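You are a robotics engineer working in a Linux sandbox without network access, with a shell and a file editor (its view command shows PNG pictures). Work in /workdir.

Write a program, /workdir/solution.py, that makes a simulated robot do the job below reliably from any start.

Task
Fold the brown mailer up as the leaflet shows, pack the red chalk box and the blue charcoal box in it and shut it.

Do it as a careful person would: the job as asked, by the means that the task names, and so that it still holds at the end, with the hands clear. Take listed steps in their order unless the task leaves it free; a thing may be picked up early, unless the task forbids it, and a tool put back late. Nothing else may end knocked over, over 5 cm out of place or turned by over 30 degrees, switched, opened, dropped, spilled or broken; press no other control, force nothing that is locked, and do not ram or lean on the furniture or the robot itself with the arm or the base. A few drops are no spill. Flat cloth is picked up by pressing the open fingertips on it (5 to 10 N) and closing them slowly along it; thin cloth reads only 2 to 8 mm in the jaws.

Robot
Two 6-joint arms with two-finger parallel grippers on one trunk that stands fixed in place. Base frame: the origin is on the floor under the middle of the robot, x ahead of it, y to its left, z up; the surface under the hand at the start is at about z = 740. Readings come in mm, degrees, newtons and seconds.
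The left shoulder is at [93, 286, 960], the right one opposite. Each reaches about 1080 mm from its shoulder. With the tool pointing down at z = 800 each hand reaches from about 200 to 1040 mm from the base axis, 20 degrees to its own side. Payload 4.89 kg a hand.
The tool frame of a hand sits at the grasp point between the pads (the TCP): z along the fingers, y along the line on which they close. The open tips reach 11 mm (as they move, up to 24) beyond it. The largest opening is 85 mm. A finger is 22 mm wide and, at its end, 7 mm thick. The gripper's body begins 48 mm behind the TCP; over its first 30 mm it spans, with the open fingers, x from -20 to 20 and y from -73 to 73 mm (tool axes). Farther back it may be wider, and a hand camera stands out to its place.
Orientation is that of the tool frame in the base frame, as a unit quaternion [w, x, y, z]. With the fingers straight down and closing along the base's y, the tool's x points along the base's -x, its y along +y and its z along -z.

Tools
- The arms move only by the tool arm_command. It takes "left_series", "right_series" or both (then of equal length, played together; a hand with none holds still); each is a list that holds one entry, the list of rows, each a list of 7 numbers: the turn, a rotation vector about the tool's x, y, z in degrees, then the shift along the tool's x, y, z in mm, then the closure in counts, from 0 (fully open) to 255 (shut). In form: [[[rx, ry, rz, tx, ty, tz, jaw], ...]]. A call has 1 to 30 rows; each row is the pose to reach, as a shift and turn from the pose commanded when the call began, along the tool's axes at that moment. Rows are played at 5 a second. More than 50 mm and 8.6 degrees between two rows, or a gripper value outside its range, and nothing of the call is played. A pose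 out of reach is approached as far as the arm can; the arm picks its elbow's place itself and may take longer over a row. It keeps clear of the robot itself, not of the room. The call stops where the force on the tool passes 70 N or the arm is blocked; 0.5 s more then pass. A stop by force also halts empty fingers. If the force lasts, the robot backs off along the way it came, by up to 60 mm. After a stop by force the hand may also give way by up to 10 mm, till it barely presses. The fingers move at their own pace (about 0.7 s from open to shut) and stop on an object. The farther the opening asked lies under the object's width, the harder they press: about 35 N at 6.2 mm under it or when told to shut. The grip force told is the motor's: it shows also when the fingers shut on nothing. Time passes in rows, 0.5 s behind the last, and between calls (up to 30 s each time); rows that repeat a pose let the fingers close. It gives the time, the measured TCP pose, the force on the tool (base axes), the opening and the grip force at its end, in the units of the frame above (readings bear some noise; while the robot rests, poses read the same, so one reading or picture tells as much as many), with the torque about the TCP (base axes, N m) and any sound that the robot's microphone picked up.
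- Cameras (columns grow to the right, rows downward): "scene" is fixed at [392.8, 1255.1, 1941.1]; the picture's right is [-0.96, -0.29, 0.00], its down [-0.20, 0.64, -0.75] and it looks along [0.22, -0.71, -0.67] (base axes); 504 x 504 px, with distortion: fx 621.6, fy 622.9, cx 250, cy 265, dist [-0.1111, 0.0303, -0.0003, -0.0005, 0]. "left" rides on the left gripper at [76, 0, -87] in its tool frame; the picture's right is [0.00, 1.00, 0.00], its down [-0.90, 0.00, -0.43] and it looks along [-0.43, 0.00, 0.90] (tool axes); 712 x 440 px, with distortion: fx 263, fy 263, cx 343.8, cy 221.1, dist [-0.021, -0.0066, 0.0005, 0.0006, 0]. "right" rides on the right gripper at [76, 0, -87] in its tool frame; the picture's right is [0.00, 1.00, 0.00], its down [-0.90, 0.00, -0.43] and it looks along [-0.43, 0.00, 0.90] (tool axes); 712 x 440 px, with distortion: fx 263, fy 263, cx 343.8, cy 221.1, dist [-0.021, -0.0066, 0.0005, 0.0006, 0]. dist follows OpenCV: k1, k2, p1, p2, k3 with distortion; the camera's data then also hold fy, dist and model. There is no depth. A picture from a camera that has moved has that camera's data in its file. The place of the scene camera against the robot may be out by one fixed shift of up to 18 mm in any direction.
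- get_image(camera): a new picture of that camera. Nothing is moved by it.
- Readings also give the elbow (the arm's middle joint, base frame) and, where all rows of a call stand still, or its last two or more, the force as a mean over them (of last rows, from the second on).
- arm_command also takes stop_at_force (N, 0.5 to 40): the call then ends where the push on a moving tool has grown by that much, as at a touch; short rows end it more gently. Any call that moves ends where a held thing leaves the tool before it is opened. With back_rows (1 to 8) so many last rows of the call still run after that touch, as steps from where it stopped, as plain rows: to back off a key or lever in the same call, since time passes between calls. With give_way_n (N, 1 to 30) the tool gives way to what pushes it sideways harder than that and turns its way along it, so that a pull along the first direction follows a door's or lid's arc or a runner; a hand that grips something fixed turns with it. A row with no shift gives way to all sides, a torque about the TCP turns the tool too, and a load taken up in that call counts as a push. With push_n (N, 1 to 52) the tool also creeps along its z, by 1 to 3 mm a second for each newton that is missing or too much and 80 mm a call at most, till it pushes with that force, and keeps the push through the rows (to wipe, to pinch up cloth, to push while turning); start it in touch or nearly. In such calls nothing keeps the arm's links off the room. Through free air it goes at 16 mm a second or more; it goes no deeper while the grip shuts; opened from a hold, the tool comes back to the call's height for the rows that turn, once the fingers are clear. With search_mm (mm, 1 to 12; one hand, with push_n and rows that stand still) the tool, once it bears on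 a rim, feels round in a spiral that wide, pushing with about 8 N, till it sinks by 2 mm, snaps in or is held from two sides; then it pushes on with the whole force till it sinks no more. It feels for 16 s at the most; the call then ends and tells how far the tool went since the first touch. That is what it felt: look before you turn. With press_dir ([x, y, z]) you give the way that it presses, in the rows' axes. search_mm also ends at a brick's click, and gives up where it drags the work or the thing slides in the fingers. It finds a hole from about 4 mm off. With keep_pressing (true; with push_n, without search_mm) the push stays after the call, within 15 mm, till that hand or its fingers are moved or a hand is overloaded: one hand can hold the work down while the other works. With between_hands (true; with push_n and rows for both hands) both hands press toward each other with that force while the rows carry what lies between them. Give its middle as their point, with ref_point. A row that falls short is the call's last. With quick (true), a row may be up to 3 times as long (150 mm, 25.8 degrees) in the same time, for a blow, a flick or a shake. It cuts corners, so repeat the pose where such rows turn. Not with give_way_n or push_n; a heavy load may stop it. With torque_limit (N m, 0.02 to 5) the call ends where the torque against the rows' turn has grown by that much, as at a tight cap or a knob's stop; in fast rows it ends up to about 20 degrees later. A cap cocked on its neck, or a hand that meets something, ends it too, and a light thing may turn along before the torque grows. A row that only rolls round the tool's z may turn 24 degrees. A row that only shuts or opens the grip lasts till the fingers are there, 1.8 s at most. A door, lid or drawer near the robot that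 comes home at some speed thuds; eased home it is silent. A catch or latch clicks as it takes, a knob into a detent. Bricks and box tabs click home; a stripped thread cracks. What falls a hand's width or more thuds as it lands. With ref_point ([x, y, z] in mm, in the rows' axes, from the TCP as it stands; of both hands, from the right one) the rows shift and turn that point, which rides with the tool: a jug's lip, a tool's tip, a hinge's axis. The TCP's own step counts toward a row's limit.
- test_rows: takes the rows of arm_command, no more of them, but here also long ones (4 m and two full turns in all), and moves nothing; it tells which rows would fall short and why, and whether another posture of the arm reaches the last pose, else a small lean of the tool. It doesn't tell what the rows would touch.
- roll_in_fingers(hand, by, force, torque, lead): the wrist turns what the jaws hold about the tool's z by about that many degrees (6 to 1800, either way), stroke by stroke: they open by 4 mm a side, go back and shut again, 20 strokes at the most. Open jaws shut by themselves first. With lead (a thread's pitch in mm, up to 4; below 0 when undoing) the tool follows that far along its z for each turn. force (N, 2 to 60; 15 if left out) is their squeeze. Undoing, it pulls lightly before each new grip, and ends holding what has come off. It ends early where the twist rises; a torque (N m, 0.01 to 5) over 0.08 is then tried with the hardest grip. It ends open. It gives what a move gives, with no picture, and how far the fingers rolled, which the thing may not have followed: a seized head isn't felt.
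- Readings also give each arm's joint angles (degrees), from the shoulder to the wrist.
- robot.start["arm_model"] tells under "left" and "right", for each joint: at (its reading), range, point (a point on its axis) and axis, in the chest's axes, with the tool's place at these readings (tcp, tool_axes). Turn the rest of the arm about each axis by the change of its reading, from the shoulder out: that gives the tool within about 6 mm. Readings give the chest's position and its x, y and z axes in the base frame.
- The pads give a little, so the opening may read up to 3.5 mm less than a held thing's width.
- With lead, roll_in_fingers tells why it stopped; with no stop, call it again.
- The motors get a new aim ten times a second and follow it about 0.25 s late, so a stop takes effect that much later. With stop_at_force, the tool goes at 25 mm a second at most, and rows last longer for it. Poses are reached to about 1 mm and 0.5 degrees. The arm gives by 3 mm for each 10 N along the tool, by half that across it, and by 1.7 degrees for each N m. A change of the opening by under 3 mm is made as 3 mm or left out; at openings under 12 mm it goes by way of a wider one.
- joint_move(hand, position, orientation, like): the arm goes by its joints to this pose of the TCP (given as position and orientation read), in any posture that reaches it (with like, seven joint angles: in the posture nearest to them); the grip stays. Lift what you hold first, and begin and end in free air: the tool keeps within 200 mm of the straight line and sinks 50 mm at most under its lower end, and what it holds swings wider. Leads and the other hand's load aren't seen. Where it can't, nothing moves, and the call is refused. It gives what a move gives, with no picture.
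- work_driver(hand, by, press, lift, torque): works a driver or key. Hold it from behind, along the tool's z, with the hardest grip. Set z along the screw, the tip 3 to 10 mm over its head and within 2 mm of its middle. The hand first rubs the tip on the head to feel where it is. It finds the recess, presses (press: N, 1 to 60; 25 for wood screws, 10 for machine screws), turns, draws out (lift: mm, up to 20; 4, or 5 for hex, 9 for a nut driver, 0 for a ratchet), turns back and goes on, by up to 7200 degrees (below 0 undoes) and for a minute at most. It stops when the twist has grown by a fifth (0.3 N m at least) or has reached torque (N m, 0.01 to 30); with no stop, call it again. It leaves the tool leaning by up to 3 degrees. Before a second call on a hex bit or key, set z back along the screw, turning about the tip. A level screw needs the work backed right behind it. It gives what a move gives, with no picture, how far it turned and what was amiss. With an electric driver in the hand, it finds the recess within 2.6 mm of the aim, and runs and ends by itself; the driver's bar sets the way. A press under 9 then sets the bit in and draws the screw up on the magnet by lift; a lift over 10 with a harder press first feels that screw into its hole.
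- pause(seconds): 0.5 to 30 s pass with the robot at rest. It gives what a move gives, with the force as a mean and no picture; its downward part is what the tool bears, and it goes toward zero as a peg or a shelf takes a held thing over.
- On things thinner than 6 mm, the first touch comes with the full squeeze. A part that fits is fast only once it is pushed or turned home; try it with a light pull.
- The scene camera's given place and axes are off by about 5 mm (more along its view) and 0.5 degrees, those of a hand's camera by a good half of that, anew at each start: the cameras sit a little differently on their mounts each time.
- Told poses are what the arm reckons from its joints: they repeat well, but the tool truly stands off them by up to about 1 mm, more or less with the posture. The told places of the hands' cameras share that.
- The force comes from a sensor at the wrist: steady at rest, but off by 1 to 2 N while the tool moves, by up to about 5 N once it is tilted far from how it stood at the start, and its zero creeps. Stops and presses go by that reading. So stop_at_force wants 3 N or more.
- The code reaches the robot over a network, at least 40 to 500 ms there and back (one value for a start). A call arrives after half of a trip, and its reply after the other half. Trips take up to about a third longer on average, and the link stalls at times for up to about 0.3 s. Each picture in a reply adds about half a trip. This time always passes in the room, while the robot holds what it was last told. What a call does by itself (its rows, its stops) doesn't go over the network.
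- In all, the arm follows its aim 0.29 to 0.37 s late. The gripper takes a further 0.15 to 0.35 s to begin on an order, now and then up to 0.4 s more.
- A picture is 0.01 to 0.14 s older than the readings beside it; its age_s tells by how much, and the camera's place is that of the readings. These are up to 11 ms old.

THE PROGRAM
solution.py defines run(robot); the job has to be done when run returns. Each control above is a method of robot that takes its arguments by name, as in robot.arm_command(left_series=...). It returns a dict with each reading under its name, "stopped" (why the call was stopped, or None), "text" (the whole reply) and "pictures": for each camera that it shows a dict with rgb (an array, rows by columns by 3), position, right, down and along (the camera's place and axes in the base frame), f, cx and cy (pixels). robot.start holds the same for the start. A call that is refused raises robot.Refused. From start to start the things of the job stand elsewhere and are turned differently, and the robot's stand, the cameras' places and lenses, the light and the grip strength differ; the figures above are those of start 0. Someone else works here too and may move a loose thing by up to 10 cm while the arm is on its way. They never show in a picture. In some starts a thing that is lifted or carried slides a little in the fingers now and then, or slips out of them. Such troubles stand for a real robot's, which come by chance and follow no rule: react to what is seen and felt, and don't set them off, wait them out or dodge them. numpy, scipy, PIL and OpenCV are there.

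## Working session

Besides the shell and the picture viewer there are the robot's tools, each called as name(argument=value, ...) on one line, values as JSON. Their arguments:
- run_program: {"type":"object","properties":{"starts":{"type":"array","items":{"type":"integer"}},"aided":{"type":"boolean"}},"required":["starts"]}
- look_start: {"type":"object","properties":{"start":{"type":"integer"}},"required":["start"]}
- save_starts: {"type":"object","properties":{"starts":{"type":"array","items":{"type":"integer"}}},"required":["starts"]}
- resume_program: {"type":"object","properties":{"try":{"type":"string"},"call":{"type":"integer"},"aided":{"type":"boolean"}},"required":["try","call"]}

Start 0 reads:
time: 0.0
left_position: [594.7, 412.6, 1080.7]
left_orientation: [0.0, 0.0, 1.0, 0.0]
left_ft_force: [0.0, 0.0, 0.0]
left_torque: [0.0, 0.0, 0.0]
left_width: 85.0
left_gripper_force: 0.0
left_joint angles: [-13.7, 4.1, 0.0, 94.8, 99.0, 90.0, -13.7]
left_elbow: [91.8, 420.0, 1384.0]
right_position: [610.1, -180.0, 1066.2]
right_orientation: [0.0, 0.0, 1.0, 0.001]
right_ft_force: [0.0, 0.0, 0.0]
right_torque: [0.0, 0.0, 0.0]
right_width: 85.0
right_gripper_force: 0.1
right_joint angles: [10.6, 13.4, 0.0, 86.2, 99.6, 89.9, 10.6]
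right_elbow: [155.1, -395.0, 1373.0]
chest position: [-0.0, 0.1, 959.9]
chest axes: [[1.0, 0.0, 0.0], [0.0, 1.0, 0.0], [0.0, 0.0, 1.0]]
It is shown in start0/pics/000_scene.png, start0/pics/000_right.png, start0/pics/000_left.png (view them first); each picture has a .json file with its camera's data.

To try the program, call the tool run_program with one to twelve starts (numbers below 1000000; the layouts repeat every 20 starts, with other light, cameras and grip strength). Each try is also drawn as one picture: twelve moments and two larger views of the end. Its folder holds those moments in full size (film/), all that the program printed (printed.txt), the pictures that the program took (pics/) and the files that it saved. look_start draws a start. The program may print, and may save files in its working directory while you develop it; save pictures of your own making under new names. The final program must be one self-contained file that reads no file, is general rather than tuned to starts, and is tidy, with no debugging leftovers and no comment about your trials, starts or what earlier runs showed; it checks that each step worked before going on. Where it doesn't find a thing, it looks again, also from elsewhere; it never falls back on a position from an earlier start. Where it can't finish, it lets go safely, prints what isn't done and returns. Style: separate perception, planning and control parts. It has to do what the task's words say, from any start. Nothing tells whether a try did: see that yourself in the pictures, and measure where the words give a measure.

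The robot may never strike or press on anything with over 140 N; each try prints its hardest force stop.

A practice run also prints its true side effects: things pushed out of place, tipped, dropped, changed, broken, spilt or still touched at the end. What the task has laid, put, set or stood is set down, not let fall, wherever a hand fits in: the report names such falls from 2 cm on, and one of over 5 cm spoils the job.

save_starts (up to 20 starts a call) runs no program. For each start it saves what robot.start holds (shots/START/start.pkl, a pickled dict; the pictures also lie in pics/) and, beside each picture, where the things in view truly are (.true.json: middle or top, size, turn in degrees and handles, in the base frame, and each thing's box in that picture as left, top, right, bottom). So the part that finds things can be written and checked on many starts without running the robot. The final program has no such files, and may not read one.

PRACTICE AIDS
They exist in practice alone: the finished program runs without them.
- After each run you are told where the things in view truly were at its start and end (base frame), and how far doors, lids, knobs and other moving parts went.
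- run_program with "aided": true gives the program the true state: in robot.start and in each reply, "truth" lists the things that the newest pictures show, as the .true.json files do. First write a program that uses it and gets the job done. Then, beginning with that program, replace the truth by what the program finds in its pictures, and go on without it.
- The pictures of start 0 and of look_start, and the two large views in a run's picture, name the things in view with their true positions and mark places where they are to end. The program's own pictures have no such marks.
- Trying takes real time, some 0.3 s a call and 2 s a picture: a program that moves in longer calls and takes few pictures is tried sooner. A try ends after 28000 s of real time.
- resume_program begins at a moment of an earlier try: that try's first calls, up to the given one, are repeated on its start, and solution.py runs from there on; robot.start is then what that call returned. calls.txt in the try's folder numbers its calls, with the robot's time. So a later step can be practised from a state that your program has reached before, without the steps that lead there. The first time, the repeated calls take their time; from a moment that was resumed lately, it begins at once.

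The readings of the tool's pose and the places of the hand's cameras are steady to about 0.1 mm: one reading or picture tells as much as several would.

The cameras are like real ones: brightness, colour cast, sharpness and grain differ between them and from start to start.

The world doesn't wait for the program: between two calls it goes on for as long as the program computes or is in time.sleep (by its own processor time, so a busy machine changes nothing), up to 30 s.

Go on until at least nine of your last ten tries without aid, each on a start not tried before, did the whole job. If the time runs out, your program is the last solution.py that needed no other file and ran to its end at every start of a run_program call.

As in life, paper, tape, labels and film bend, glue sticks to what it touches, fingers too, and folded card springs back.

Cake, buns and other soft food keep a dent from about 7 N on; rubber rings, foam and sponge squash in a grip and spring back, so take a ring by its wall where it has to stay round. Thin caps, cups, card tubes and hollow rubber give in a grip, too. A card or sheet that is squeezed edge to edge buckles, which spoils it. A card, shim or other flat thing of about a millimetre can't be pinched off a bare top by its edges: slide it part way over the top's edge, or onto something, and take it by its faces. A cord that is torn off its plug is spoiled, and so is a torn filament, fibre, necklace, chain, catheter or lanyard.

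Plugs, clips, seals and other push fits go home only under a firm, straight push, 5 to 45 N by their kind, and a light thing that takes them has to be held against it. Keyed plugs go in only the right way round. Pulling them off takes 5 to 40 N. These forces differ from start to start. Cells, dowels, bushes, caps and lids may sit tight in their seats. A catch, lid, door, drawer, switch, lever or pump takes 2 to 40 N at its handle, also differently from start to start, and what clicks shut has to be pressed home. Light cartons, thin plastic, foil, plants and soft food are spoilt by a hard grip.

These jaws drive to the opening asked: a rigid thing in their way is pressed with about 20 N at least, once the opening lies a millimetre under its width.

```bash
cd /workdir; ls -laR . | head -50; cat start0/pics/*.json; nproc; free -g; python3 --version
```

```text
.:
total 16
drwxr-xr-x  4 agent agent 4096 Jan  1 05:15 .
drwxr-xr-x 22 root  root  4096 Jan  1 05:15 ..
drwxr-xr-x  2 agent agent 4096 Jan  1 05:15 pics
drwxr-xr-x  3 agent agent 4096 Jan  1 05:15 start0

./pics:
total 8
drwxr-xr-x 2 agent agent 4096 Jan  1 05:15 .
drwxr-xr-x 4 agent agent 4096 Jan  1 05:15 ..

./start0:
total 12
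drwxr-xr-x 3 agent agent 4096 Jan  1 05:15 .
drwxr-xr-x 4 agent agent 4096 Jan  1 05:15 ..
drwxr-xr-x 2 agent agent 4096 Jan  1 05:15 pics

./start0/pics:
total 1272
drwxr-xr-x 2 agent agent   4096 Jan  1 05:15 .
drwxr-xr-x 3 agent agent   4096 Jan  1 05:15 ..
-rw-r--r-- 1 agent agent    269 Jan  1  1970 000_left.json
-rw-r--r-- 1 agent agent 441074 Jan  1  1970 000_left.png
-rw-r--r-- 1 agent agent    271 Jan  1  1970 000_right.json
-rw-r--r-- 1 agent agent 400697 Jan  1  1970 000_right.png
-rw-r--r-- 1 agent agent    276 Jan  1  1970 000_scene.json
-rw-r--r-- 1 agent agent 436739 Jan  1  1970 000_scene.png
{"position": [518.0, 412.6, 1169.3], "right": [-0.0, 1.0, 0.0012], "down": [0.9023, -0.0006, 0.4311], "along": [0.4311, 0.0011, -0.9023], "f": 263.0, "cx": 343.8, "cy": 221.1, "fy": 263.0, "dist": [-0.021, -0.0066, 0.0005, 0.0006, 0], "model": "radial", "age_s": 0.043}{"position": [533.2, -180.5, 1152.8], "right": [-0.0006, 1.0, 0.0018], "down": [0.902, -0.0002, 0.4317], "along": [0.4317, 0.0019, -0.902], "f": 263.0, "cx": 343.8, "cy": 221.1, "fy": 263.0, "dist": [-0.021, -0.0066, 0.0005, 0.0006, 0], "model": "radial", "age_s": 0.043}{"position": [392.8, 1255.1, 1941.1], "right": [-0.9561, -0.293, 0.0], "down": [-0.195, 0.6364, -0.7463], "along": [0.2187, -0.7136, -0.6656], "f": 621.6, "cx": 250.0, "cy": 265.0, "fy": 622.9, "dist": [-0.1111, 0.0303, -0.0003, -0.0005, 0], "model": "radial", "age_s": 0.074}2
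               total        used        free      shared  buff/cache   available
Mem:               3           0           3           0           0           3
Swap:              0           0           0
Python 3.13.15
```

View /workdir/start0/pics/000_scene.png

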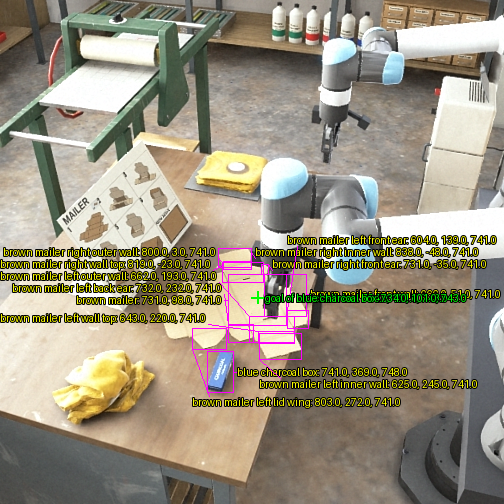

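View /workdir/start0/pics/000_right.png

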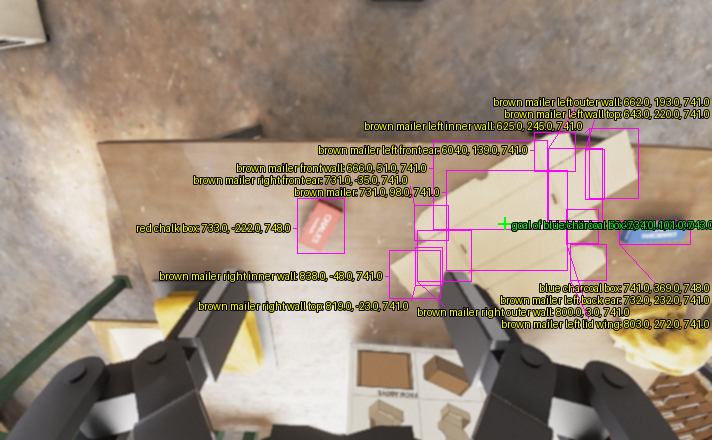

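View /workdir/start0/pics/000_left.png

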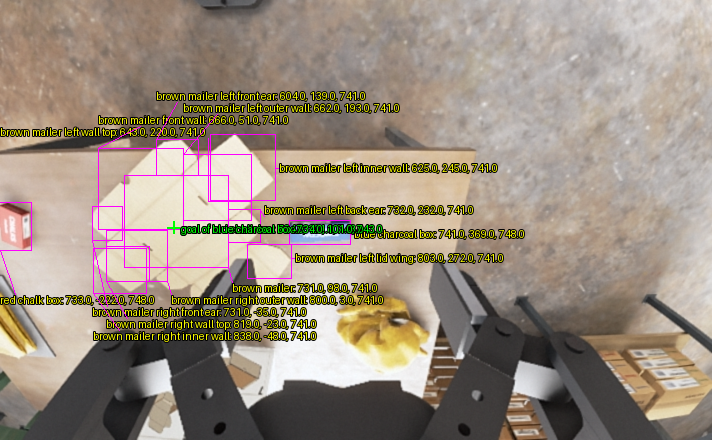

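save_starts(starts=[0,1,2,3,4,5,6,7,8,9,10,11,12,13,14,15,16,17,18,19])

```text
shots/0: start.pkl, pics/000_scene.true.json, pics/000_right.true.json, pics/000_left.true.json
shots/1: start.pkl, pics/000_scene.true.json, pics/000_right.true.json, pics/000_left.true.json
shots/2: start.pkl, pics/000_scene.true.json, pics/000_right.true.json, pics/000_left.true.json
shots/3: start.pkl, pics/000_scene.true.json, pics/000_right.true.json, pics/000_left.true.json
shots/4: start.pkl, pics/000_scene.true.json, pics/000_right.true.json, pics/000_left.true.json
shots/5: start.pkl, pics/000_scene.true.json, pics/000_right.true.json, pics/000_left.true.json
shots/6: start.pkl, pics/000_scene.true.json, pics/000_right.true.json, pics/000_left.true.json
shots/7: start.pkl, pics/000_scene.true.json, pics/000_right.true.json, pics/000_left.true.json
shots/8: start.pkl, pics/000_scene.true.json, pics/000_right.true.json, pics/000_left.true.json
shots/9: start.pkl, pics/000_scene.true.json, pics/000_right.true.json, pics/000_left.true.json
shots/10: start.pkl, pics/000_scene.true.json, pics/000_right.true.json, pics/000_left.true.json
shots/11: start.pkl, pics/000_scene.true.json, pics/000_right.true.json, pics/000_left.true.json
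shots/12: start.pkl, pics/000_scene.true.json, pics/000_right.true.json, pics/000_left.true.json
shots/13: start.pkl, pics/000_scene.true.json, pics/000_right.true.json, pics/000_left.true.json
shots/14: start.pkl, pics/000_scene.true.json, pics/000_right.true.json, pics/000_left.true.json
shots/15: start.pkl, pics/000_scene.true.json, pics/000_right.true.json, pics/000_left.true.json
shots/16: start.pkl, pics/000_scene.true.json, pics/000_right.true.json, pics/000_left.true.json
shots/17: start.pkl, pics/000_scene.true.json, pics/000_right.true.json, pics/000_left.true.json
shots/18: start.pkl, pics/000_scene.true.json, pics/000_right.true.json, pics/000_left.true.json
shots/19: start.pkl, pics/000_scene.true.json, pics/000_right.true.json, pics/000_left.true.json
```

```bash
cd /workdir; ls -R shots/0; python3 -c "
import json,pickle
for c in ['scene','left','right']:
    d=json.load(open(f'shots/0/pics/000_{c}.true.json'))
    print(c)
    if isinstance(d,list):
        for x in d: print(x)
    else: print(json.dumps(d))
s=pickle.load(open('shots/0/start.pkl','rb'))
for k,v in s.items():
    if k!='pictures': print(k,':',v)
for k,v in s['pictures'].items():
    print(k,{a:(b.shape if a=='rgb' else b) for a,b in v.items()})
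"; pip list 2>/dev/null
```

```text
shots/0:
pics
start.pkl

shots/0/pics:
000_left.json
000_left.png
000_left.true.json
000_right.json
000_right.png
000_right.true.json
000_scene.json
000_scene.png
000_scene.true.json
scene
{"time_s": 0.0, "things": [{"name": "brown mailer", "centre": [731.0, 98.0, 741.0], "size": [176.0, 103.0, 3.0], "yaw": -54.0, "tilt": 0, "foot_top_z": [740.0, 743.0], "box": [228, 274, 286, 325]}, {"name": "red chalk box", "centre": [733.0, -222.0, 748.0], "size": [85.0, 45.0, 17.0], "yaw": -27.0, "tilt": 0, "foot_top_z": [740.0, 757.0]}, {"name": "brown mailer inside", "top": [734.0, 101.0, 743.0], "size": [132.0, 76.0], "yaw": -54.0}, {"name": "blue charcoal box", "centre": [741.0, 369.0, 748.0], "size": [110.0, 35.0, 17.0], "yaw": -87.0, "tilt": 0, "foot_top_z": [740.0, 757.0], "box": [207, 351, 233, 392]}, {"name": "brown mailer right front ear", "centre": [731.0, -35.0, 741.0], "handles": [[744.0, -47.0, 741.0]], "moves": "turns", "axis": [-0.81, -0.59, 0.0], "pivot": [716.0, -18.0, 741.0], "now": -0.0, "shut_open": [90.0, 0.0], "box": [261, 264, 268, 274]}, {"name": "brown mailer left inner wall", "centre": [625.0, 245.0, 741.0], "handles": [[612.0, 262.0, 741.0]], "moves": "turns", "axis": [0.81, 0.59, 0.0], "pivot": [641.0, 222.0, 741.0], "now": -0.0, "shut_open": [90.0, 0.0], "box": [259, 333, 301, 359]}, {"name": "brown mailer left wall top", "centre": [643.0, 220.0, 741.0], "moves": "turns", "axis": [0.81, 0.59, 0.0], "pivot": [645.0, 217.0, 741.0], "now": -0.0, "shut_open": [90.0, 0.0], "box": [258, 331, 294, 343]}, {"name": "brown mailer front wall", "centre": [666.0, 51.0, 741.0], "moves": "turns", "axis": [-0.59, 0.81, 0.0], "pivot": [690.0, 68.0, 741.0], "now": 0.0, "shut_open": [90.0, 0.0], "box": [264, 274, 306, 316]}, {"name": "brown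 mailer left back ear", "centre": [732.0, 232.0, 741.0], "handles": [[719.0, 243.0, 741.0]], "moves": "turns", "axis": [0.81, 0.59, 0.0], "pivot": [747.0, 215.0, 741.0], "now": 0.0, "shut_open": [90.0, 0.0], "box": [228, 324, 253, 342]}, {"name": "brown mailer left outer wall", "centre": [662.0, 193.0, 741.0], "moves": "turns", "axis": [0.81, 0.59, 0.0], "pivot": [679.0, 170.0, 741.0], "now": -0.0, "shut_open": [90.0, 0.0], "box": [249, 316, 294, 342]}, {"name": "brown mailer right wall top", "centre": [819.0, -23.0, 741.0], "moves": "turns", "axis": [-0.81, -0.59, 0.0], "pivot": [817.0, -20.0, 741.0], "now": -0.0, "shut_open": [90.0, 0.0], "box": [223, 261, 251, 269]}, {"name": "brown mailer right inner wall", "centre": [838.0, -48.0, 741.0], "handles": [[850.0, -65.0, 741.0]], "moves": "turns", "axis": [-0.81, -0.59, 0.0], "pivot": [821.0, -25.0, 741.0], "now": -0.0, "shut_open": [90.0, 0.0], "box": [218, 248, 251, 267]}, {"name": "brown mailer right outer wall", "centre": [800.0, 3.0, 741.0], "moves": "turns", "axis": [-0.81, -0.59, 0.0], "pivot": [783.0, 27.0, 741.0], "now": -0.0, "shut_open": [90.0, 0.0], "box": [222, 262, 263, 282]}, {"name": "brown mailer left lid wing", "centre": [803.0, 272.0, 741.0], "handles": [[799.0, 294.0, 741.0]], "moves": "turns", "axis": [0.81, 0.59, 0.0], "pivot": [814.0, 253.0, 741.0], "now": 0.0, "shut_open": [90.0, 0.0], "box": [192, 328, 226, 349]}, {"name": "brown mailer left front ear", "centre": [604.0, 139.0, 741.0], "handles": [[597.0, 155.0, 741.0]], "moves": "turns", "axis": [0.81, 0.59, 0.0], "pivot": [616.0, 119.0, 741.0], "now": -0.0, "shut_open": [90.0, 0.0], "box": [287, 310, 308, 328]}]}
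left
{"time_s": 0.0, "things": [{"name": "brown mailer", "centre": [731.0, 98.0, 741.0], "size": [176.0, 103.0, 3.0], "yaw": -54.0, "tilt": 0, "foot_top_z": [740.0, 743.0], "box": [124, 175, 228, 267]}, {"name": "red chalk box", "centre": [733.0, -222.0, 748.0], "size": [85.0, 45.0, 17.0], "yaw": -27.0, "tilt": 0, "foot_top_z": [740.0, 757.0], "box": [-1, 202, 31, 250]}, {"name": "brown mailer inside", "top": [734.0, 101.0, 743.0], "size": [132.0, 76.0], "yaw": -54.0}, {"name": "blue charcoal box", "centre": [741.0, 369.0, 748.0], "size": [110.0, 35.0, 17.0], "yaw": -87.0, "tilt": 0, "foot_top_z": [740.0, 757.0], "box": [289, 220, 350, 244]}, {"name": "brown mailer right front ear", "centre": [731.0, -35.0, 741.0], "handles": [[744.0, -47.0, 741.0]], "moves": "turns", "axis": [-0.81, -0.59, 0.0], "pivot": [716.0, -18.0, 741.0], "now": -0.0, "shut_open": [90.0, 0.0], "box": [92, 206, 122, 240]}, {"name": "brown mailer left inner wall", "centre": [625.0, 245.0, 741.0], "handles": [[612.0, 262.0, 741.0]], "moves": "turns", "axis": [0.81, 0.59, 0.0], "pivot": [641.0, 222.0, 741.0], "now": -0.0, "shut_open": [90.0, 0.0], "box": [210, 134, 275, 200]}, {"name": "brown mailer left wall top", "centre": [643.0, 220.0, 741.0], "moves": "turns", "axis": [0.81, 0.59, 0.0], "pivot": [645.0, 217.0, 741.0], "now": -0.0, "shut_open": [90.0, 0.0], "box": [208, 154, 251, 201]}, {"name": "brown mailer front wall", "centre": [666.0, 51.0, 741.0], "moves": "turns", "axis": [-0.59, 0.81, 0.0], "pivot": [690.0, 68.0, 741.0], "now": 0.0, "shut_open": [90.0, 0.0], "box": [98, 148, 183, 229]}, {"name": "brown mailer left back ear", "centre": [732.0, 232.0, 741.0], "handles": [[719.0, 243.0, 741.0]], "moves": "turns", "axis": [0.81, 0.59, 0.0], "pivot": [747.0, 215.0, 741.0], "now": 0.0, "shut_open":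 [90.0, 0.0], "box": [228, 209, 260, 242]}, {"name": "brown mailer left outer wall", "centre": [662.0, 193.0, 741.0], "moves": "turns", "axis": [0.81, 0.59, 0.0], "pivot": [679.0, 170.0, 741.0], "now": -0.0, "shut_open": [90.0, 0.0], "box": [183, 154, 251, 220]}, {"name": "brown mailer right wall top", "centre": [819.0, -23.0, 741.0], "moves": "turns", "axis": [-0.81, -0.59, 0.0], "pivot": [817.0, -20.0, 741.0], "now": -0.0, "shut_open": [90.0, 0.0], "box": [106, 246, 149, 281]}, {"name": "brown mailer right inner wall", "centre": [838.0, -48.0, 741.0], "handles": [[850.0, -65.0, 741.0]], "moves": "turns", "axis": [-0.81, -0.59, 0.0], "pivot": [821.0, -25.0, 741.0], "now": -0.0, "shut_open": [90.0, 0.0], "box": [93, 248, 146, 293]}, {"name": "brown mailer right outer wall", "centre": [800.0, 3.0, 741.0], "moves": "turns", "axis": [-0.81, -0.59, 0.0], "pivot": [783.0, 27.0, 741.0], "now": -0.0, "shut_open": [90.0, 0.0], "box": [106, 230, 167, 281]}, {"name": "brown mailer left lid wing", "centre": [803.0, 272.0, 741.0], "handles": [[799.0, 294.0, 741.0]], "moves": "turns", "axis": [0.81, 0.59, 0.0], "pivot": [814.0, 253.0, 741.0], "now": 0.0, "shut_open": [90.0, 0.0], "box": [247, 244, 291, 278]}, {"name": "brown mailer left front ear", "centre": [604.0, 139.0, 741.0], "handles": [[597.0, 155.0, 741.0]], "moves": "turns", "axis": [0.81, 0.59, 0.0], "pivot": [616.0, 119.0, 741.0], "now": -0.0, "shut_open": [90.0, 0.0], "box": [156, 139, 198, 175]}]}
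right
{"time_s": 0.0, "things": [{"name": "brown mailer", "centre": [731.0, 98.0, 741.0], "size": [176.0, 103.0, 3.0], "yaw": -54.0, "tilt": 0, "foot_top_z": [740.0, 743.0], "box": [446, 170, 567, 270]}, {"name": "red chalk box", "centre": [733.0, -222.0, 748.0], "size": [85.0, 45.0, 17.0], "yaw": -27.0, "tilt": 0, "foot_top_z": [740.0, 757.0], "box": [297, 198, 344, 253]}, {"name": "brown mailer inside", "top": [734.0, 101.0, 743.0], "size": [132.0, 76.0], "yaw": -54.0}, {"name": "blue charcoal box", "centre": [741.0, 369.0, 748.0], "size": [110.0, 35.0, 17.0], "yaw": -87.0, "tilt": 0, "foot_top_z": [740.0, 757.0], "box": [619, 220, 690, 244]}, {"name": "brown mailer right front ear", "centre": [731.0, -35.0, 741.0], "handles": [[744.0, -47.0, 741.0]], "moves": "turns", "axis": [-0.81, -0.59, 0.0], "pivot": [716.0, -18.0, 741.0], "now": -0.0, "shut_open": [90.0, 0.0], "box": [414, 205, 448, 240]}, {"name": "brown mailer left inner wall", "centre": [625.0, 245.0, 741.0], "handles": [[612.0, 262.0, 741.0]], "moves": "turns", "axis": [0.81, 0.59, 0.0], "pivot": [641.0, 222.0, 741.0], "now": -0.0, "shut_open": [90.0, 0.0], "box": [589, 128, 638, 198]}, {"name": "brown mailer left wall top", "centre": [643.0, 220.0, 741.0], "moves": "turns", "axis": [0.81, 0.59, 0.0], "pivot": [645.0, 217.0, 741.0], "now": -0.0, "shut_open": [90.0, 0.0], "box": [585, 149, 604, 199]}, {"name": "brown mailer front wall", "centre": [666.0, 51.0, 741.0], "moves": "turns", "axis": [-0.59, 0.81, 0.0], "pivot": [690.0, 68.0, 741.0], "now": 0.0, "shut_open": [90.0, 0.0], "box": [433, 140, 547, 229]}, {"name": "brown mailer left back ear", "centre": [732.0, 232.0, 741.0], "handles": [[719.0, 243.0, 741.0]], "moves": "turns", "axis": [0.81, 0.59, 0.0], "pivot": [747.0, 215.0, 741.0], "now": 0.0, "shut_open":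 [90.0, 0.0], "box": [566, 209, 598, 243]}, {"name": "brown mailer left outer wall", "centre": [662.0, 193.0, 741.0], "moves": "turns", "axis": [0.81, 0.59, 0.0], "pivot": [679.0, 170.0, 741.0], "now": -0.0, "shut_open": [90.0, 0.0], "box": [548, 148, 602, 220]}, {"name": "brown mailer right wall top", "centre": [819.0, -23.0, 741.0], "moves": "turns", "axis": [-0.81, -0.59, 0.0], "pivot": [817.0, -20.0, 741.0], "now": -0.0, "shut_open": [90.0, 0.0], "box": [415, 247, 442, 285]}, {"name": "brown mailer right inner wall", "centre": [838.0, -48.0, 741.0], "handles": [[850.0, -65.0, 741.0]], "moves": "turns", "axis": [-0.81, -0.59, 0.0], "pivot": [821.0, -25.0, 741.0], "now": -0.0, "shut_open": [90.0, 0.0], "box": [389, 250, 440, 298]}, {"name": "brown mailer right outer wall", "centre": [800.0, 3.0, 741.0], "moves": "turns", "axis": [-0.81, -0.59, 0.0], "pivot": [783.0, 27.0, 741.0], "now": -0.0, "shut_open": [90.0, 0.0], "box": [417, 230, 471, 281]}, {"name": "brown mailer left lid wing", "centre": [803.0, 272.0, 741.0], "handles": [[799.0, 294.0, 741.0]], "moves": "turns", "axis": [0.81, 0.59, 0.0], "pivot": [814.0, 253.0, 741.0], "now": 0.0, "shut_open": [90.0, 0.0], "box": [570, 244, 606, 280]}, {"name": "brown mailer left front ear", "centre": [604.0, 139.0, 741.0], "handles": [[597.0, 155.0, 741.0]], "moves": "turns", "axis": [0.81, 0.59, 0.0], "pivot": [616.0, 119.0, 741.0], "now": -0.0, "shut_open": [90.0, 0.0], "box": [534, 132, 575, 171]}]}
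stopped : None
text : time: 0.0
left_position: [594.7, 412.6, 1080.7]
left_orientation: [0.0, 0.0, 1.0, 0.0]
left_ft_force: [0.0, 0.0, 0.0]
left_torque: [0.0, 0.0, 0.0]
left_width: 85.0
left_gripper_force: 0.0
left_joint angles: [-13.7, 4.1, 0.0, 94.8, 99.0, 90.0, -13.7]
left_elbow: [91.8, 420.0, 1384.0]
right_position: [610.1, -180.0, 1066.2]
right_orientation: [0.0, 0.0, 1.0, 0.001]
right_ft_force: [0.0, 0.0, 0.0]
right_torque: [0.0, 0.0, 0.0]
right_width: 85.0
right_gripper_force: 0.1
right_joint angles: [10.6, 13.4, 0.0, 86.2, 99.6, 89.9, 10.6]
right_elbow: [155.1, -395.0, 1373.0]
chest position: [-0.0, 0.1, 959.9]
chest axes: [[1.0, 0.0, 0.0], [0.0, 1.0, 0.0], [0.0, 0.0, 1.0]]
time : 0.0
left_position : [594.7, 412.6, 1080.7]
left_orientation : [0.0, 0.0, 1.0, 0.0]
left_ft_force : [0.0, 0.0, 0.0]
left_torque : [0.0, 0.0, 0.0]
left_width : 85.0
left_gripper_force : 0.0
left_joint angles : [-13.7, 4.1, 0.0, 94.8, 99.0, 90.0, -13.7]
left_elbow : [91.8, 420.0, 1384.0]
right_position : [610.1, -180.0, 1066.2]
right_orientation : [0.0, 0.0, 1.0, 0.001]
right_ft_force : [0.0, 0.0, 0.0]
right_torque : [0.0, 0.0, 0.0]
right_width : 85.0
right_gripper_force : 0.1
right_joint angles : [10.6, 13.4, 0.0, 86.2, 99.6, 89.9, 10.6]
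right_elbow : [155.1, -395.0, 1373.0]
chest position : [-0.0, 0.1, 959.9]
chest axes : [[1.0, 0.0, 0.0], [0.0, 1.0, 0.0], [0.0, 0.0, 1.0]]
arm_model : {'left': {'at': [-13.72, 4.15, 0.0, 94.83, 98.96, 90.03, -13.74], 'range': [[-170.0, 170.0], [-95.0, 112.0], [0.0, 0.0], [2.0, 164.0], [-66.0, 273.0], [-170.0, 170.0], [-175.0, 175.0]], 'point': [[60.0, 420.0, 0.0], [92.7, 285.9, 0.0], [92.7, 285.9, 0.0], [91.5, 420.5, 423.9], [467.7, 512.3, 362.7], [497.8, 388.9, 362.7], [594.9, 412.7, 262.7]], 'axis': [[0.0, 0.0, -1.0], [-0.2371, 0.9715, 0.0], [0.0, 0.0, 0.0], [-0.2371, 0.9715, 0.0], [0.2371, -0.9715, 0.0], [0.9715, 0.2371, -0.0002], [0.0003, -0.0004, 1.0]], 'slides': [False, False, False, False, False, False, False], 'tcp': [594.9, 412.7, 120.7], 'tool_axes': [[-1.0, 0.0004, 0.0003], [0.0004, 1.0, 0.0004], [-0.0003, 0.0004, -1.0]]}, 'right': {'at': [10.65, 13.37, 0.0, 86.23, 99.63, 89.95, 10.62], 'range': [[-170.0, 170.0], [-95.0, 112.0], [0.0, 0.0], [2.0, 164.0], [-66.0, 273.0], [-170.0, 170.0], [-175.0, 175.0]], 'point': [[60.0, -420.0, 0.0], [34.5, -284.4, 0.0], [34.5, -284.4, 0.0], [155.3, -395.0, 413.5], [535.2, -323.6, 348.1], [511.7, -198.8, 348.1], [610.0, -180.2, 248.1]], 'axis': [[0.0, 0.0, 1.0], [-0.1847, 0.9828, 0.0], [0.0, 0.0, 0.0], [-0.1847, 0.9828, 0.0], [0.1847, -0.9828, 0.0], [-0.9828, -0.1847, -0.0004], [0.0002, 0.001, -1.0]], 'slides': [False, False, False, False, False, False, False], 'tcp': [610.0, -180.0, 106.0], 'tool_axes': [[-1.0, -0.0005, -0.0002], [-0.0005, 1.0, 0.001], [0.0002, 0.001, -1.0]]}}
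scene {'position': array([ 392.8, 1255.1, 1941.1]), 'right': array([-0.9561, -0.293 ,  0.    ]), 'down': array([-0.195 ,  0.6364, -0.7463]), 'along': array([ 0.2187, -0.7136, -0.6656]), 'f': 621.6, 'cx': 250.0, 'cy': 265.0, 'fy': 622.9, 'dist': array([-0.1111,  0.0303, -0.0003, -0.0005,  0.    ]), 'model': 'radial', 'age_s': 0.074, 'rgb': (504, 504, 3)}
right {'position': array([ 533.2, -180.5, 1152.8]), 'right': array([-6.0e-04,  1.0e+00,  1.8e-03]), 'down': array([ 9.020e-01, -2.000e-04,  4.317e-01]), 'along': array([ 0.4317,  0.0019, -0.902 ]), 'f': 263.0, 'cx': 343.8, 'cy': 221.1, 'fy': 263.0, 'dist': array([-0.021 , -0.0066,  0.0005,  0.0006,  0.    ]), 'model': 'radial', 'age_s': 0.043, 'rgb': (440, 712, 3)}
left {'position': array([ 518. ,  412.6, 1169.3]), 'right': array([-0.    ,  1.    ,  0.0012]), 'down': array([ 9.023e-01, -6.000e-04,  4.311e-01]), 'along': array([ 0.4311,  0.0011, -0.9023]), 'f': 263.0, 'cx': 343.8, 'cy': 221.1, 'fy': 263.0, 'dist': array([-0.021 , -0.0066,  0.0005,  0.0006,  0.    ]), 'model': 'radial', 'age_s': 0.043, 'rgb': (440, 712, 3)}
```

```bash
cd /workdir; mkdir -p tmp; python3 -c "
import pickle,numpy as np
from PIL import Image
ims=[]
for i in range(20):
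    s=pickle.load(open(f'shots/{i}/start.pkl','rb'))
    ims.append(s['pictures']['scene']['rgb'])
a=np.vstack([np.hstack(ims[r*4:r*4+4]) for r in range(3)])
Image.fromarray(a).save('tmp/sc.png')
a=np.vstack([np.hstack(ims[12+r*4:12+r*4+4]) for r in range(2)])
Image.fromarray(a).save('tmp/sc2.png')
import json
for i in range(20):
    t={}
    for c in ['scene','left','right']:
        for x in json.load(open(f'shots/{i}/pics/000_{c}.true.json'))['things']: t[x['name']]=x
    s=pickle.load(open(f'shots/{i}/start.pkl','rb'))
    print(i,[(n[:5],t[n]['centre'],t[n]['size'],t[n]['yaw']) for n in ['brown mailer','red chalk box','blue charcoal box'] if n in t], len(t), s['left_position'],s['right_position'])
    print('    ',[n for n in t if not n.startswith('brown')], t.get('brown mailer inside'), s['pictures']['scene']['position'], s['chest position'])
"
```

```text
0 [('brown', [731.0, 98.0, 741.0], [176.0, 103.0, 3.0], -54.0), ('red c', [733.0, -222.0, 748.0], [85.0, 45.0, 17.0], -27.0), ('blue ', [741.0, 369.0, 748.0], [110.0, 35.0, 17.0], -87.0)] 15 [594.7, 412.6, 1080.7] [610.1, -180.0, 1066.2]
     ['red chalk box', 'blue charcoal box'] {'name': 'brown mailer inside', 'top': [734.0, 101.0, 743.0], 'size': [132.0, 76.0], 'yaw': -54.0} [ 392.8 1255.1 1941.1] [-0.0, 0.1, 959.9]
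1 [('brown', [764.0, -29.0, 741.0], [176.0, 103.0, 3.0], 2.0), ('red c', [774.0, -286.0, 748.0], [85.0, 45.0, 17.0], -113.0), ('blue ', [804.0, 297.0, 748.0], [110.0, 35.0, 17.0], 180.0)] 14 [535.9, 163.9, 1074.2] [500.2, -252.7, 1054.3]
     ['red chalk box', 'blue charcoal box'] {'name': 'brown mailer inside', 'top': [764.0, -25.0, 743.0], 'size': [132.0, 76.0], 'yaw': 2.0} [ 540.3  461.9 1556.3] [-0.0, -0.1, 960.0]
2 [('brown', [784.0, -66.0, 741.0], [176.0, 103.0, 3.0], -141.0), ('red c', [733.0, -331.0, 748.0], [85.0, 45.0, 17.0], -158.0), ('blue ', [832.0, 363.0, 748.0], [110.0, 35.0, 17.0], 141.0)] 13 [561.6, 259.5, 1014.3] [539.4, -265.6, 1043.7]
     ['red chalk box', 'blue charcoal box'] {'name': 'brown mailer inside', 'top': [786.0, -69.0, 743.0], 'size': [132.0, 76.0], 'yaw': -141.0} [ 371.8 -649.8 1902.9] [-0.1, 0.1, 960.1]
3 [('brown', [742.0, -72.0, 741.0], [176.0, 103.0, 3.0], -116.0), ('red c', [788.0, -306.0, 748.0], [85.0, 45.0, 17.0], 3.0), ('blue ', [840.0, 301.0, 748.0], [110.0, 35.0, 17.0], 121.0)] 15 [605.4, 178.2, 1041.7] [537.4, -297.0, 1070.1]
     ['red chalk box', 'blue charcoal box'] {'name': 'brown mailer inside', 'top': [746.0, -74.0, 743.0], 'size': [132.0, 76.0], 'yaw': -116.0} [ 559.8  662.7 1438.4] [0.2, 0.1, 959.8]
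4 [('brown', [742.0, 54.0, 741.0], [176.0, 103.0, 3.0], -103.0), ('red c', [777.0, -254.0, 748.0], [85.0, 45.0, 17.0], 103.0), ('blue ', [825.0, 327.0, 748.0], [110.0, 35.0, 17.0], -97.0)] 10 [619.9, 363.1, 1006.2] [400.9, -594.8, 978.2]
     ['red chalk box', 'blue charcoal box'] {'name': 'brown mailer inside', 'top': [746.0, 53.0, 743.0], 'size': [132.0, 76.0], 'yaw': -103.0} [ 556.1 -938.9 1490.8] [-0.1, -0.1, 960.1]
5 [('brown', [748.0, 190.0, 741.0], [176.0, 103.0, 3.0], -126.0), ('red c', [852.0, -102.0, 748.0], [85.0, 45.0, 17.0], -128.0), ('blue ', [719.0, 442.0, 748.0], [110.0, 35.0, 17.0], 44.0)] 15 [593.7, 499.4, 1039.9] [557.9, -55.2, 1072.1]
     ['red chalk box', 'blue charcoal box'] {'name': 'brown mailer inside', 'top': [752.0, 188.0, 743.0], 'size': [132.0, 76.0], 'yaw': -126.0} [ 489.4 -817.1 1491.2] [-0.1, 0.1, 959.8]
6 [('brown', [744.0, 221.0, 741.0], [176.0, 103.0, 3.0], -67.0), ('red c', [849.0, -151.0, 748.0], [85.0, 45.0, 17.0], -15.0), ('blue ', [849.0, 488.0, 748.0], [110.0, 35.0, 17.0], -9.0)] 16 [563.3, 385.6, 1002.6] [556.9, -61.7, 1038.2]
     ['red chalk box', 'blue charcoal box'] {'name': 'brown mailer inside', 'top': [748.0, 223.0, 743.0], 'size': [132.0, 76.0], 'yaw': -67.0} [ 410.9 -176.2 1594. ] [0.1, 0.1, 960.0]
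7 [('brown', [748.0, 146.0, 741.0], [176.0, 103.0, 3.0], -116.0), ('red c', [721.0, -143.0, 748.0], [85.0, 45.0, 17.0], 86.0), ('blue ', [767.0, 448.0, 748.0], [110.0, 35.0, 17.0], 150.0)] 11 [508.7, 381.2, 1070.0] [549.8, -109.8, 1079.6]
     ['red chalk box', 'blue charcoal box'] {'name': 'brown mailer inside', 'top': [752.0, 144.0, 743.0], 'size': [132.0, 76.0], 'yaw': -116.0} [ 620.7  753.1 1503.8] [-0.1, -0.1, 960.1]
8 [('brown', [705.0, 10.0, 741.0], [176.0, 103.0, 3.0], -62.0), ('red c', [844.0, -283.0, 748.0], [85.0, 45.0, 17.0], -12.0), ('blue ', [816.0, 305.0, 748.0], [110.0, 35.0, 17.0], 155.0)] 16 [621.7, 347.3, 1068.3] [650.5, -236.9, 1044.2]
     ['red chalk box', 'blue charcoal box'] {'name': 'brown mailer inside', 'top': [708.0, 12.0, 743.0], 'size': [132.0, 76.0], 'yaw': -62.0} [ 215.  -378.2 1876.5] [0.0, -0.0, 959.9]
9 [('brown', [739.0, 25.0, 741.0], [176.0, 103.0, 3.0], -99.0), ('red c', [809.0, -238.0, 748.0], [85.0, 45.0, 17.0], -54.0), ('blue ', [843.0, 353.0, 748.0], [110.0, 35.0, 17.0], 155.0)] 15 [599.8, 340.5, 1029.5] [552.5, -243.1, 1027.3]
     ['red chalk box', 'blue charcoal box'] {'name': 'brown mailer inside', 'top': [743.0, 24.0, 743.0], 'size': [132.0, 76.0], 'yaw': -99.0} [ 594.3 -419.  1558.9] [0.1, -0.1, 959.9]
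10 [('brown', [791.0, -45.0, 741.0], [176.0, 103.0, 3.0], -57.0), ('red c', [720.0, -368.0, 748.0], [85.0, 45.0, 17.0], 71.0), ('blue ', [764.0, 327.0, 748.0], [110.0, 35.0, 17.0], -107.0)] 14 [564.7, 226.7, 1073.8] [658.8, -325.4, 1063.8]
     ['red chalk box', 'blue charcoal box'] {'name': 'brown mailer inside', 'top': [794.0, -43.0, 743.0], 'size': [132.0, 76.0], 'yaw': -57.0} [ 400.8  713.1 1368. ] [-0.0, -0.0, 959.9]
11 [('brown', [723.0, -4.0, 741.0], [176.0, 103.0, 3.0], -113.0), ('red c', [851.0, -254.0, 748.0], [85.0, 45.0, 17.0], -50.0), ('blue ', [781.0, 363.0, 748.0], [110.0, 35.0, 17.0], 161.0)] 16 [644.3, 263.4, 1033.0] [556.2, -256.4, 981.3]
     ['red chalk box', 'blue charcoal box'] {'name': 'brown mailer inside', 'top': [726.0, -5.0, 743.0], 'size': [132.0, 76.0], 'yaw': -113.0} [ 568.7 -645.5 1340.5] [0.1, -0.1, 960.0]
12 [('brown', [765.0, 155.0, 741.0], [176.0, 103.0, 3.0], -67.0), ('red c', [766.0, -280.0, 748.0], [85.0, 45.0, 17.0], -58.0), ('blue ', [824.0, 413.0, 748.0], [110.0, 35.0, 17.0], -20.0)] 16 [706.4, 376.2, 975.4] [616.9, -93.1, 1035.3]
     ['red chalk box', 'blue charcoal box'] {'name': 'brown mailer inside', 'top': [769.0, 156.0, 743.0], 'size': [132.0, 76.0], 'yaw': -67.0} [  96.3 -561.4 2232.3] [0.1, -0.1, 959.9]
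13 [('brown', [767.0, -56.0, 741.0], [176.0, 103.0, 3.0], -45.0), ('red c', [734.0, -270.0, 748.0], [85.0, 45.0, 17.0], 34.0), ('blue ', [765.0, 256.0, 748.0], [110.0, 35.0, 17.0], 123.0)] 16 [529.4, 184.2, 1047.7] [667.5, -289.8, 1033.4]
     ['red chalk box', 'blue charcoal box'] {'name': 'brown mailer inside', 'top': [770.0, -53.0, 743.0], 'size': [132.0, 76.0], 'yaw': -45.0} [ 588.1  619.4 1450.4] [0.1, 0.0, 959.9]
14 [('brown', [781.0, 103.0, 741.0], [176.0, 103.0, 3.0], -64.0), ('red c', [838.0, -239.0, 748.0], [85.0, 45.0, 17.0], -107.0), ('blue ', [729.0, 366.0, 748.0], [110.0, 35.0, 17.0], 21.0)] 16 [693.4, 347.3, 1012.9] [536.6, -162.2, 1034.8]
     ['red chalk box', 'blue charcoal box', 'yellow t-shirt'] {'name': 'brown mailer inside', 'top': [784.0, 105.0, 743.0], 'size': [132.0, 76.0], 'yaw': -64.0} [ -80.9 -579.8 2150.6] [0.1, -0.1, 960.0]
15 [('brown', [768.0, 72.0, 741.0], [176.0, 103.0, 3.0], -118.0), ('red c', [845.0, -263.0, 748.0], [85.0, 45.0, 17.0], 39.0), ('blue ', [788.0, 359.0, 748.0], [110.0, 35.0, 17.0], 64.0)] 16 [663.3, 413.8, 1016.4] [635.9, -284.1, 1024.1]
     ['red chalk box', 'blue charcoal box', 'yellow t-shirt'] {'name': 'brown mailer inside', 'top': [771.0, 70.0, 743.0], 'size': [132.0, 76.0], 'yaw': -118.0} [ 503.7  177.1 1702. ] [-0.1, -0.0, 960.0]
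16 [('brown', [770.0, 127.0, 741.0], [176.0, 103.0, 3.0], -118.0), ('red c', [809.0, -260.0, 748.0], [85.0, 45.0, 17.0], -110.0), ('blue ', [861.0, 383.0, 748.0], [110.0, 35.0, 17.0], 2.0)] 16 [598.3, 393.8, 1004.3] [550.3, -107.2, 1024.4]
     ['red chalk box', 'blue charcoal box'] {'name': 'brown mailer inside', 'top': [774.0, 125.0, 743.0], 'size': [132.0, 76.0], 'yaw': -118.0} [ 525.3 -362.7 1598.7] [0.1, -0.0, 960.1]
17 [('brown', [745.0, 8.0, 741.0], [176.0, 103.0, 3.0], -112.0), ('red c', [780.0, -219.0, 748.0], [85.0, 45.0, 17.0], -174.0), ('blue ', [802.0, 440.0, 748.0], [110.0, 35.0, 17.0], 47.0)] 16 [667.2, 401.8, 1038.5] [541.8, -144.0, 1050.4]
     ['red chalk box', 'blue charcoal box'] {'name': 'brown mailer inside', 'top': [749.0, 7.0, 743.0], 'size': [132.0, 76.0], 'yaw': -112.0} [ 701.3 -490.4 1535.3] [0.0, 0.1, 960.0]
18 [('brown', [748.0, 42.0, 741.0], [176.0, 103.0, 3.0], -118.0), ('red c', [719.0, -236.0, 748.0], [85.0, 45.0, 17.0], 135.0), ('blue ', [838.0, 366.0, 748.0], [110.0, 35.0, 17.0], -156.0)] 16 [617.5, 323.1, 993.8] [544.7, -133.3, 1040.7]
     ['red chalk box', 'blue charcoal box'] {'name': 'brown mailer inside', 'top': [752.0, 40.0, 743.0], 'size': [132.0, 76.0], 'yaw': -118.0} [ 519.8 -382.3 1615. ] [0.2, -0.0, 960.2]
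19 [('brown', [779.0, 46.0, 741.0], [176.0, 103.0, 3.0], -116.0), ('red c', [775.0, -193.0, 748.0], [85.0, 45.0, 17.0], 160.0), ('blue ', [768.0, 370.0, 748.0], [110.0, 35.0, 17.0], 32.0)] 16 [676.5, 312.4, 1024.5] [687.8, -271.9, 1023.2]
     ['red chalk box', 'blue charcoal box'] {'name': 'brown mailer inside', 'top': [783.0, 44.0, 743.0], 'size': [132.0, 76.0], 'yaw': -116.0} [ 711.2 -678.6 1316.9] [0.1, -0.0, 960.0]
```

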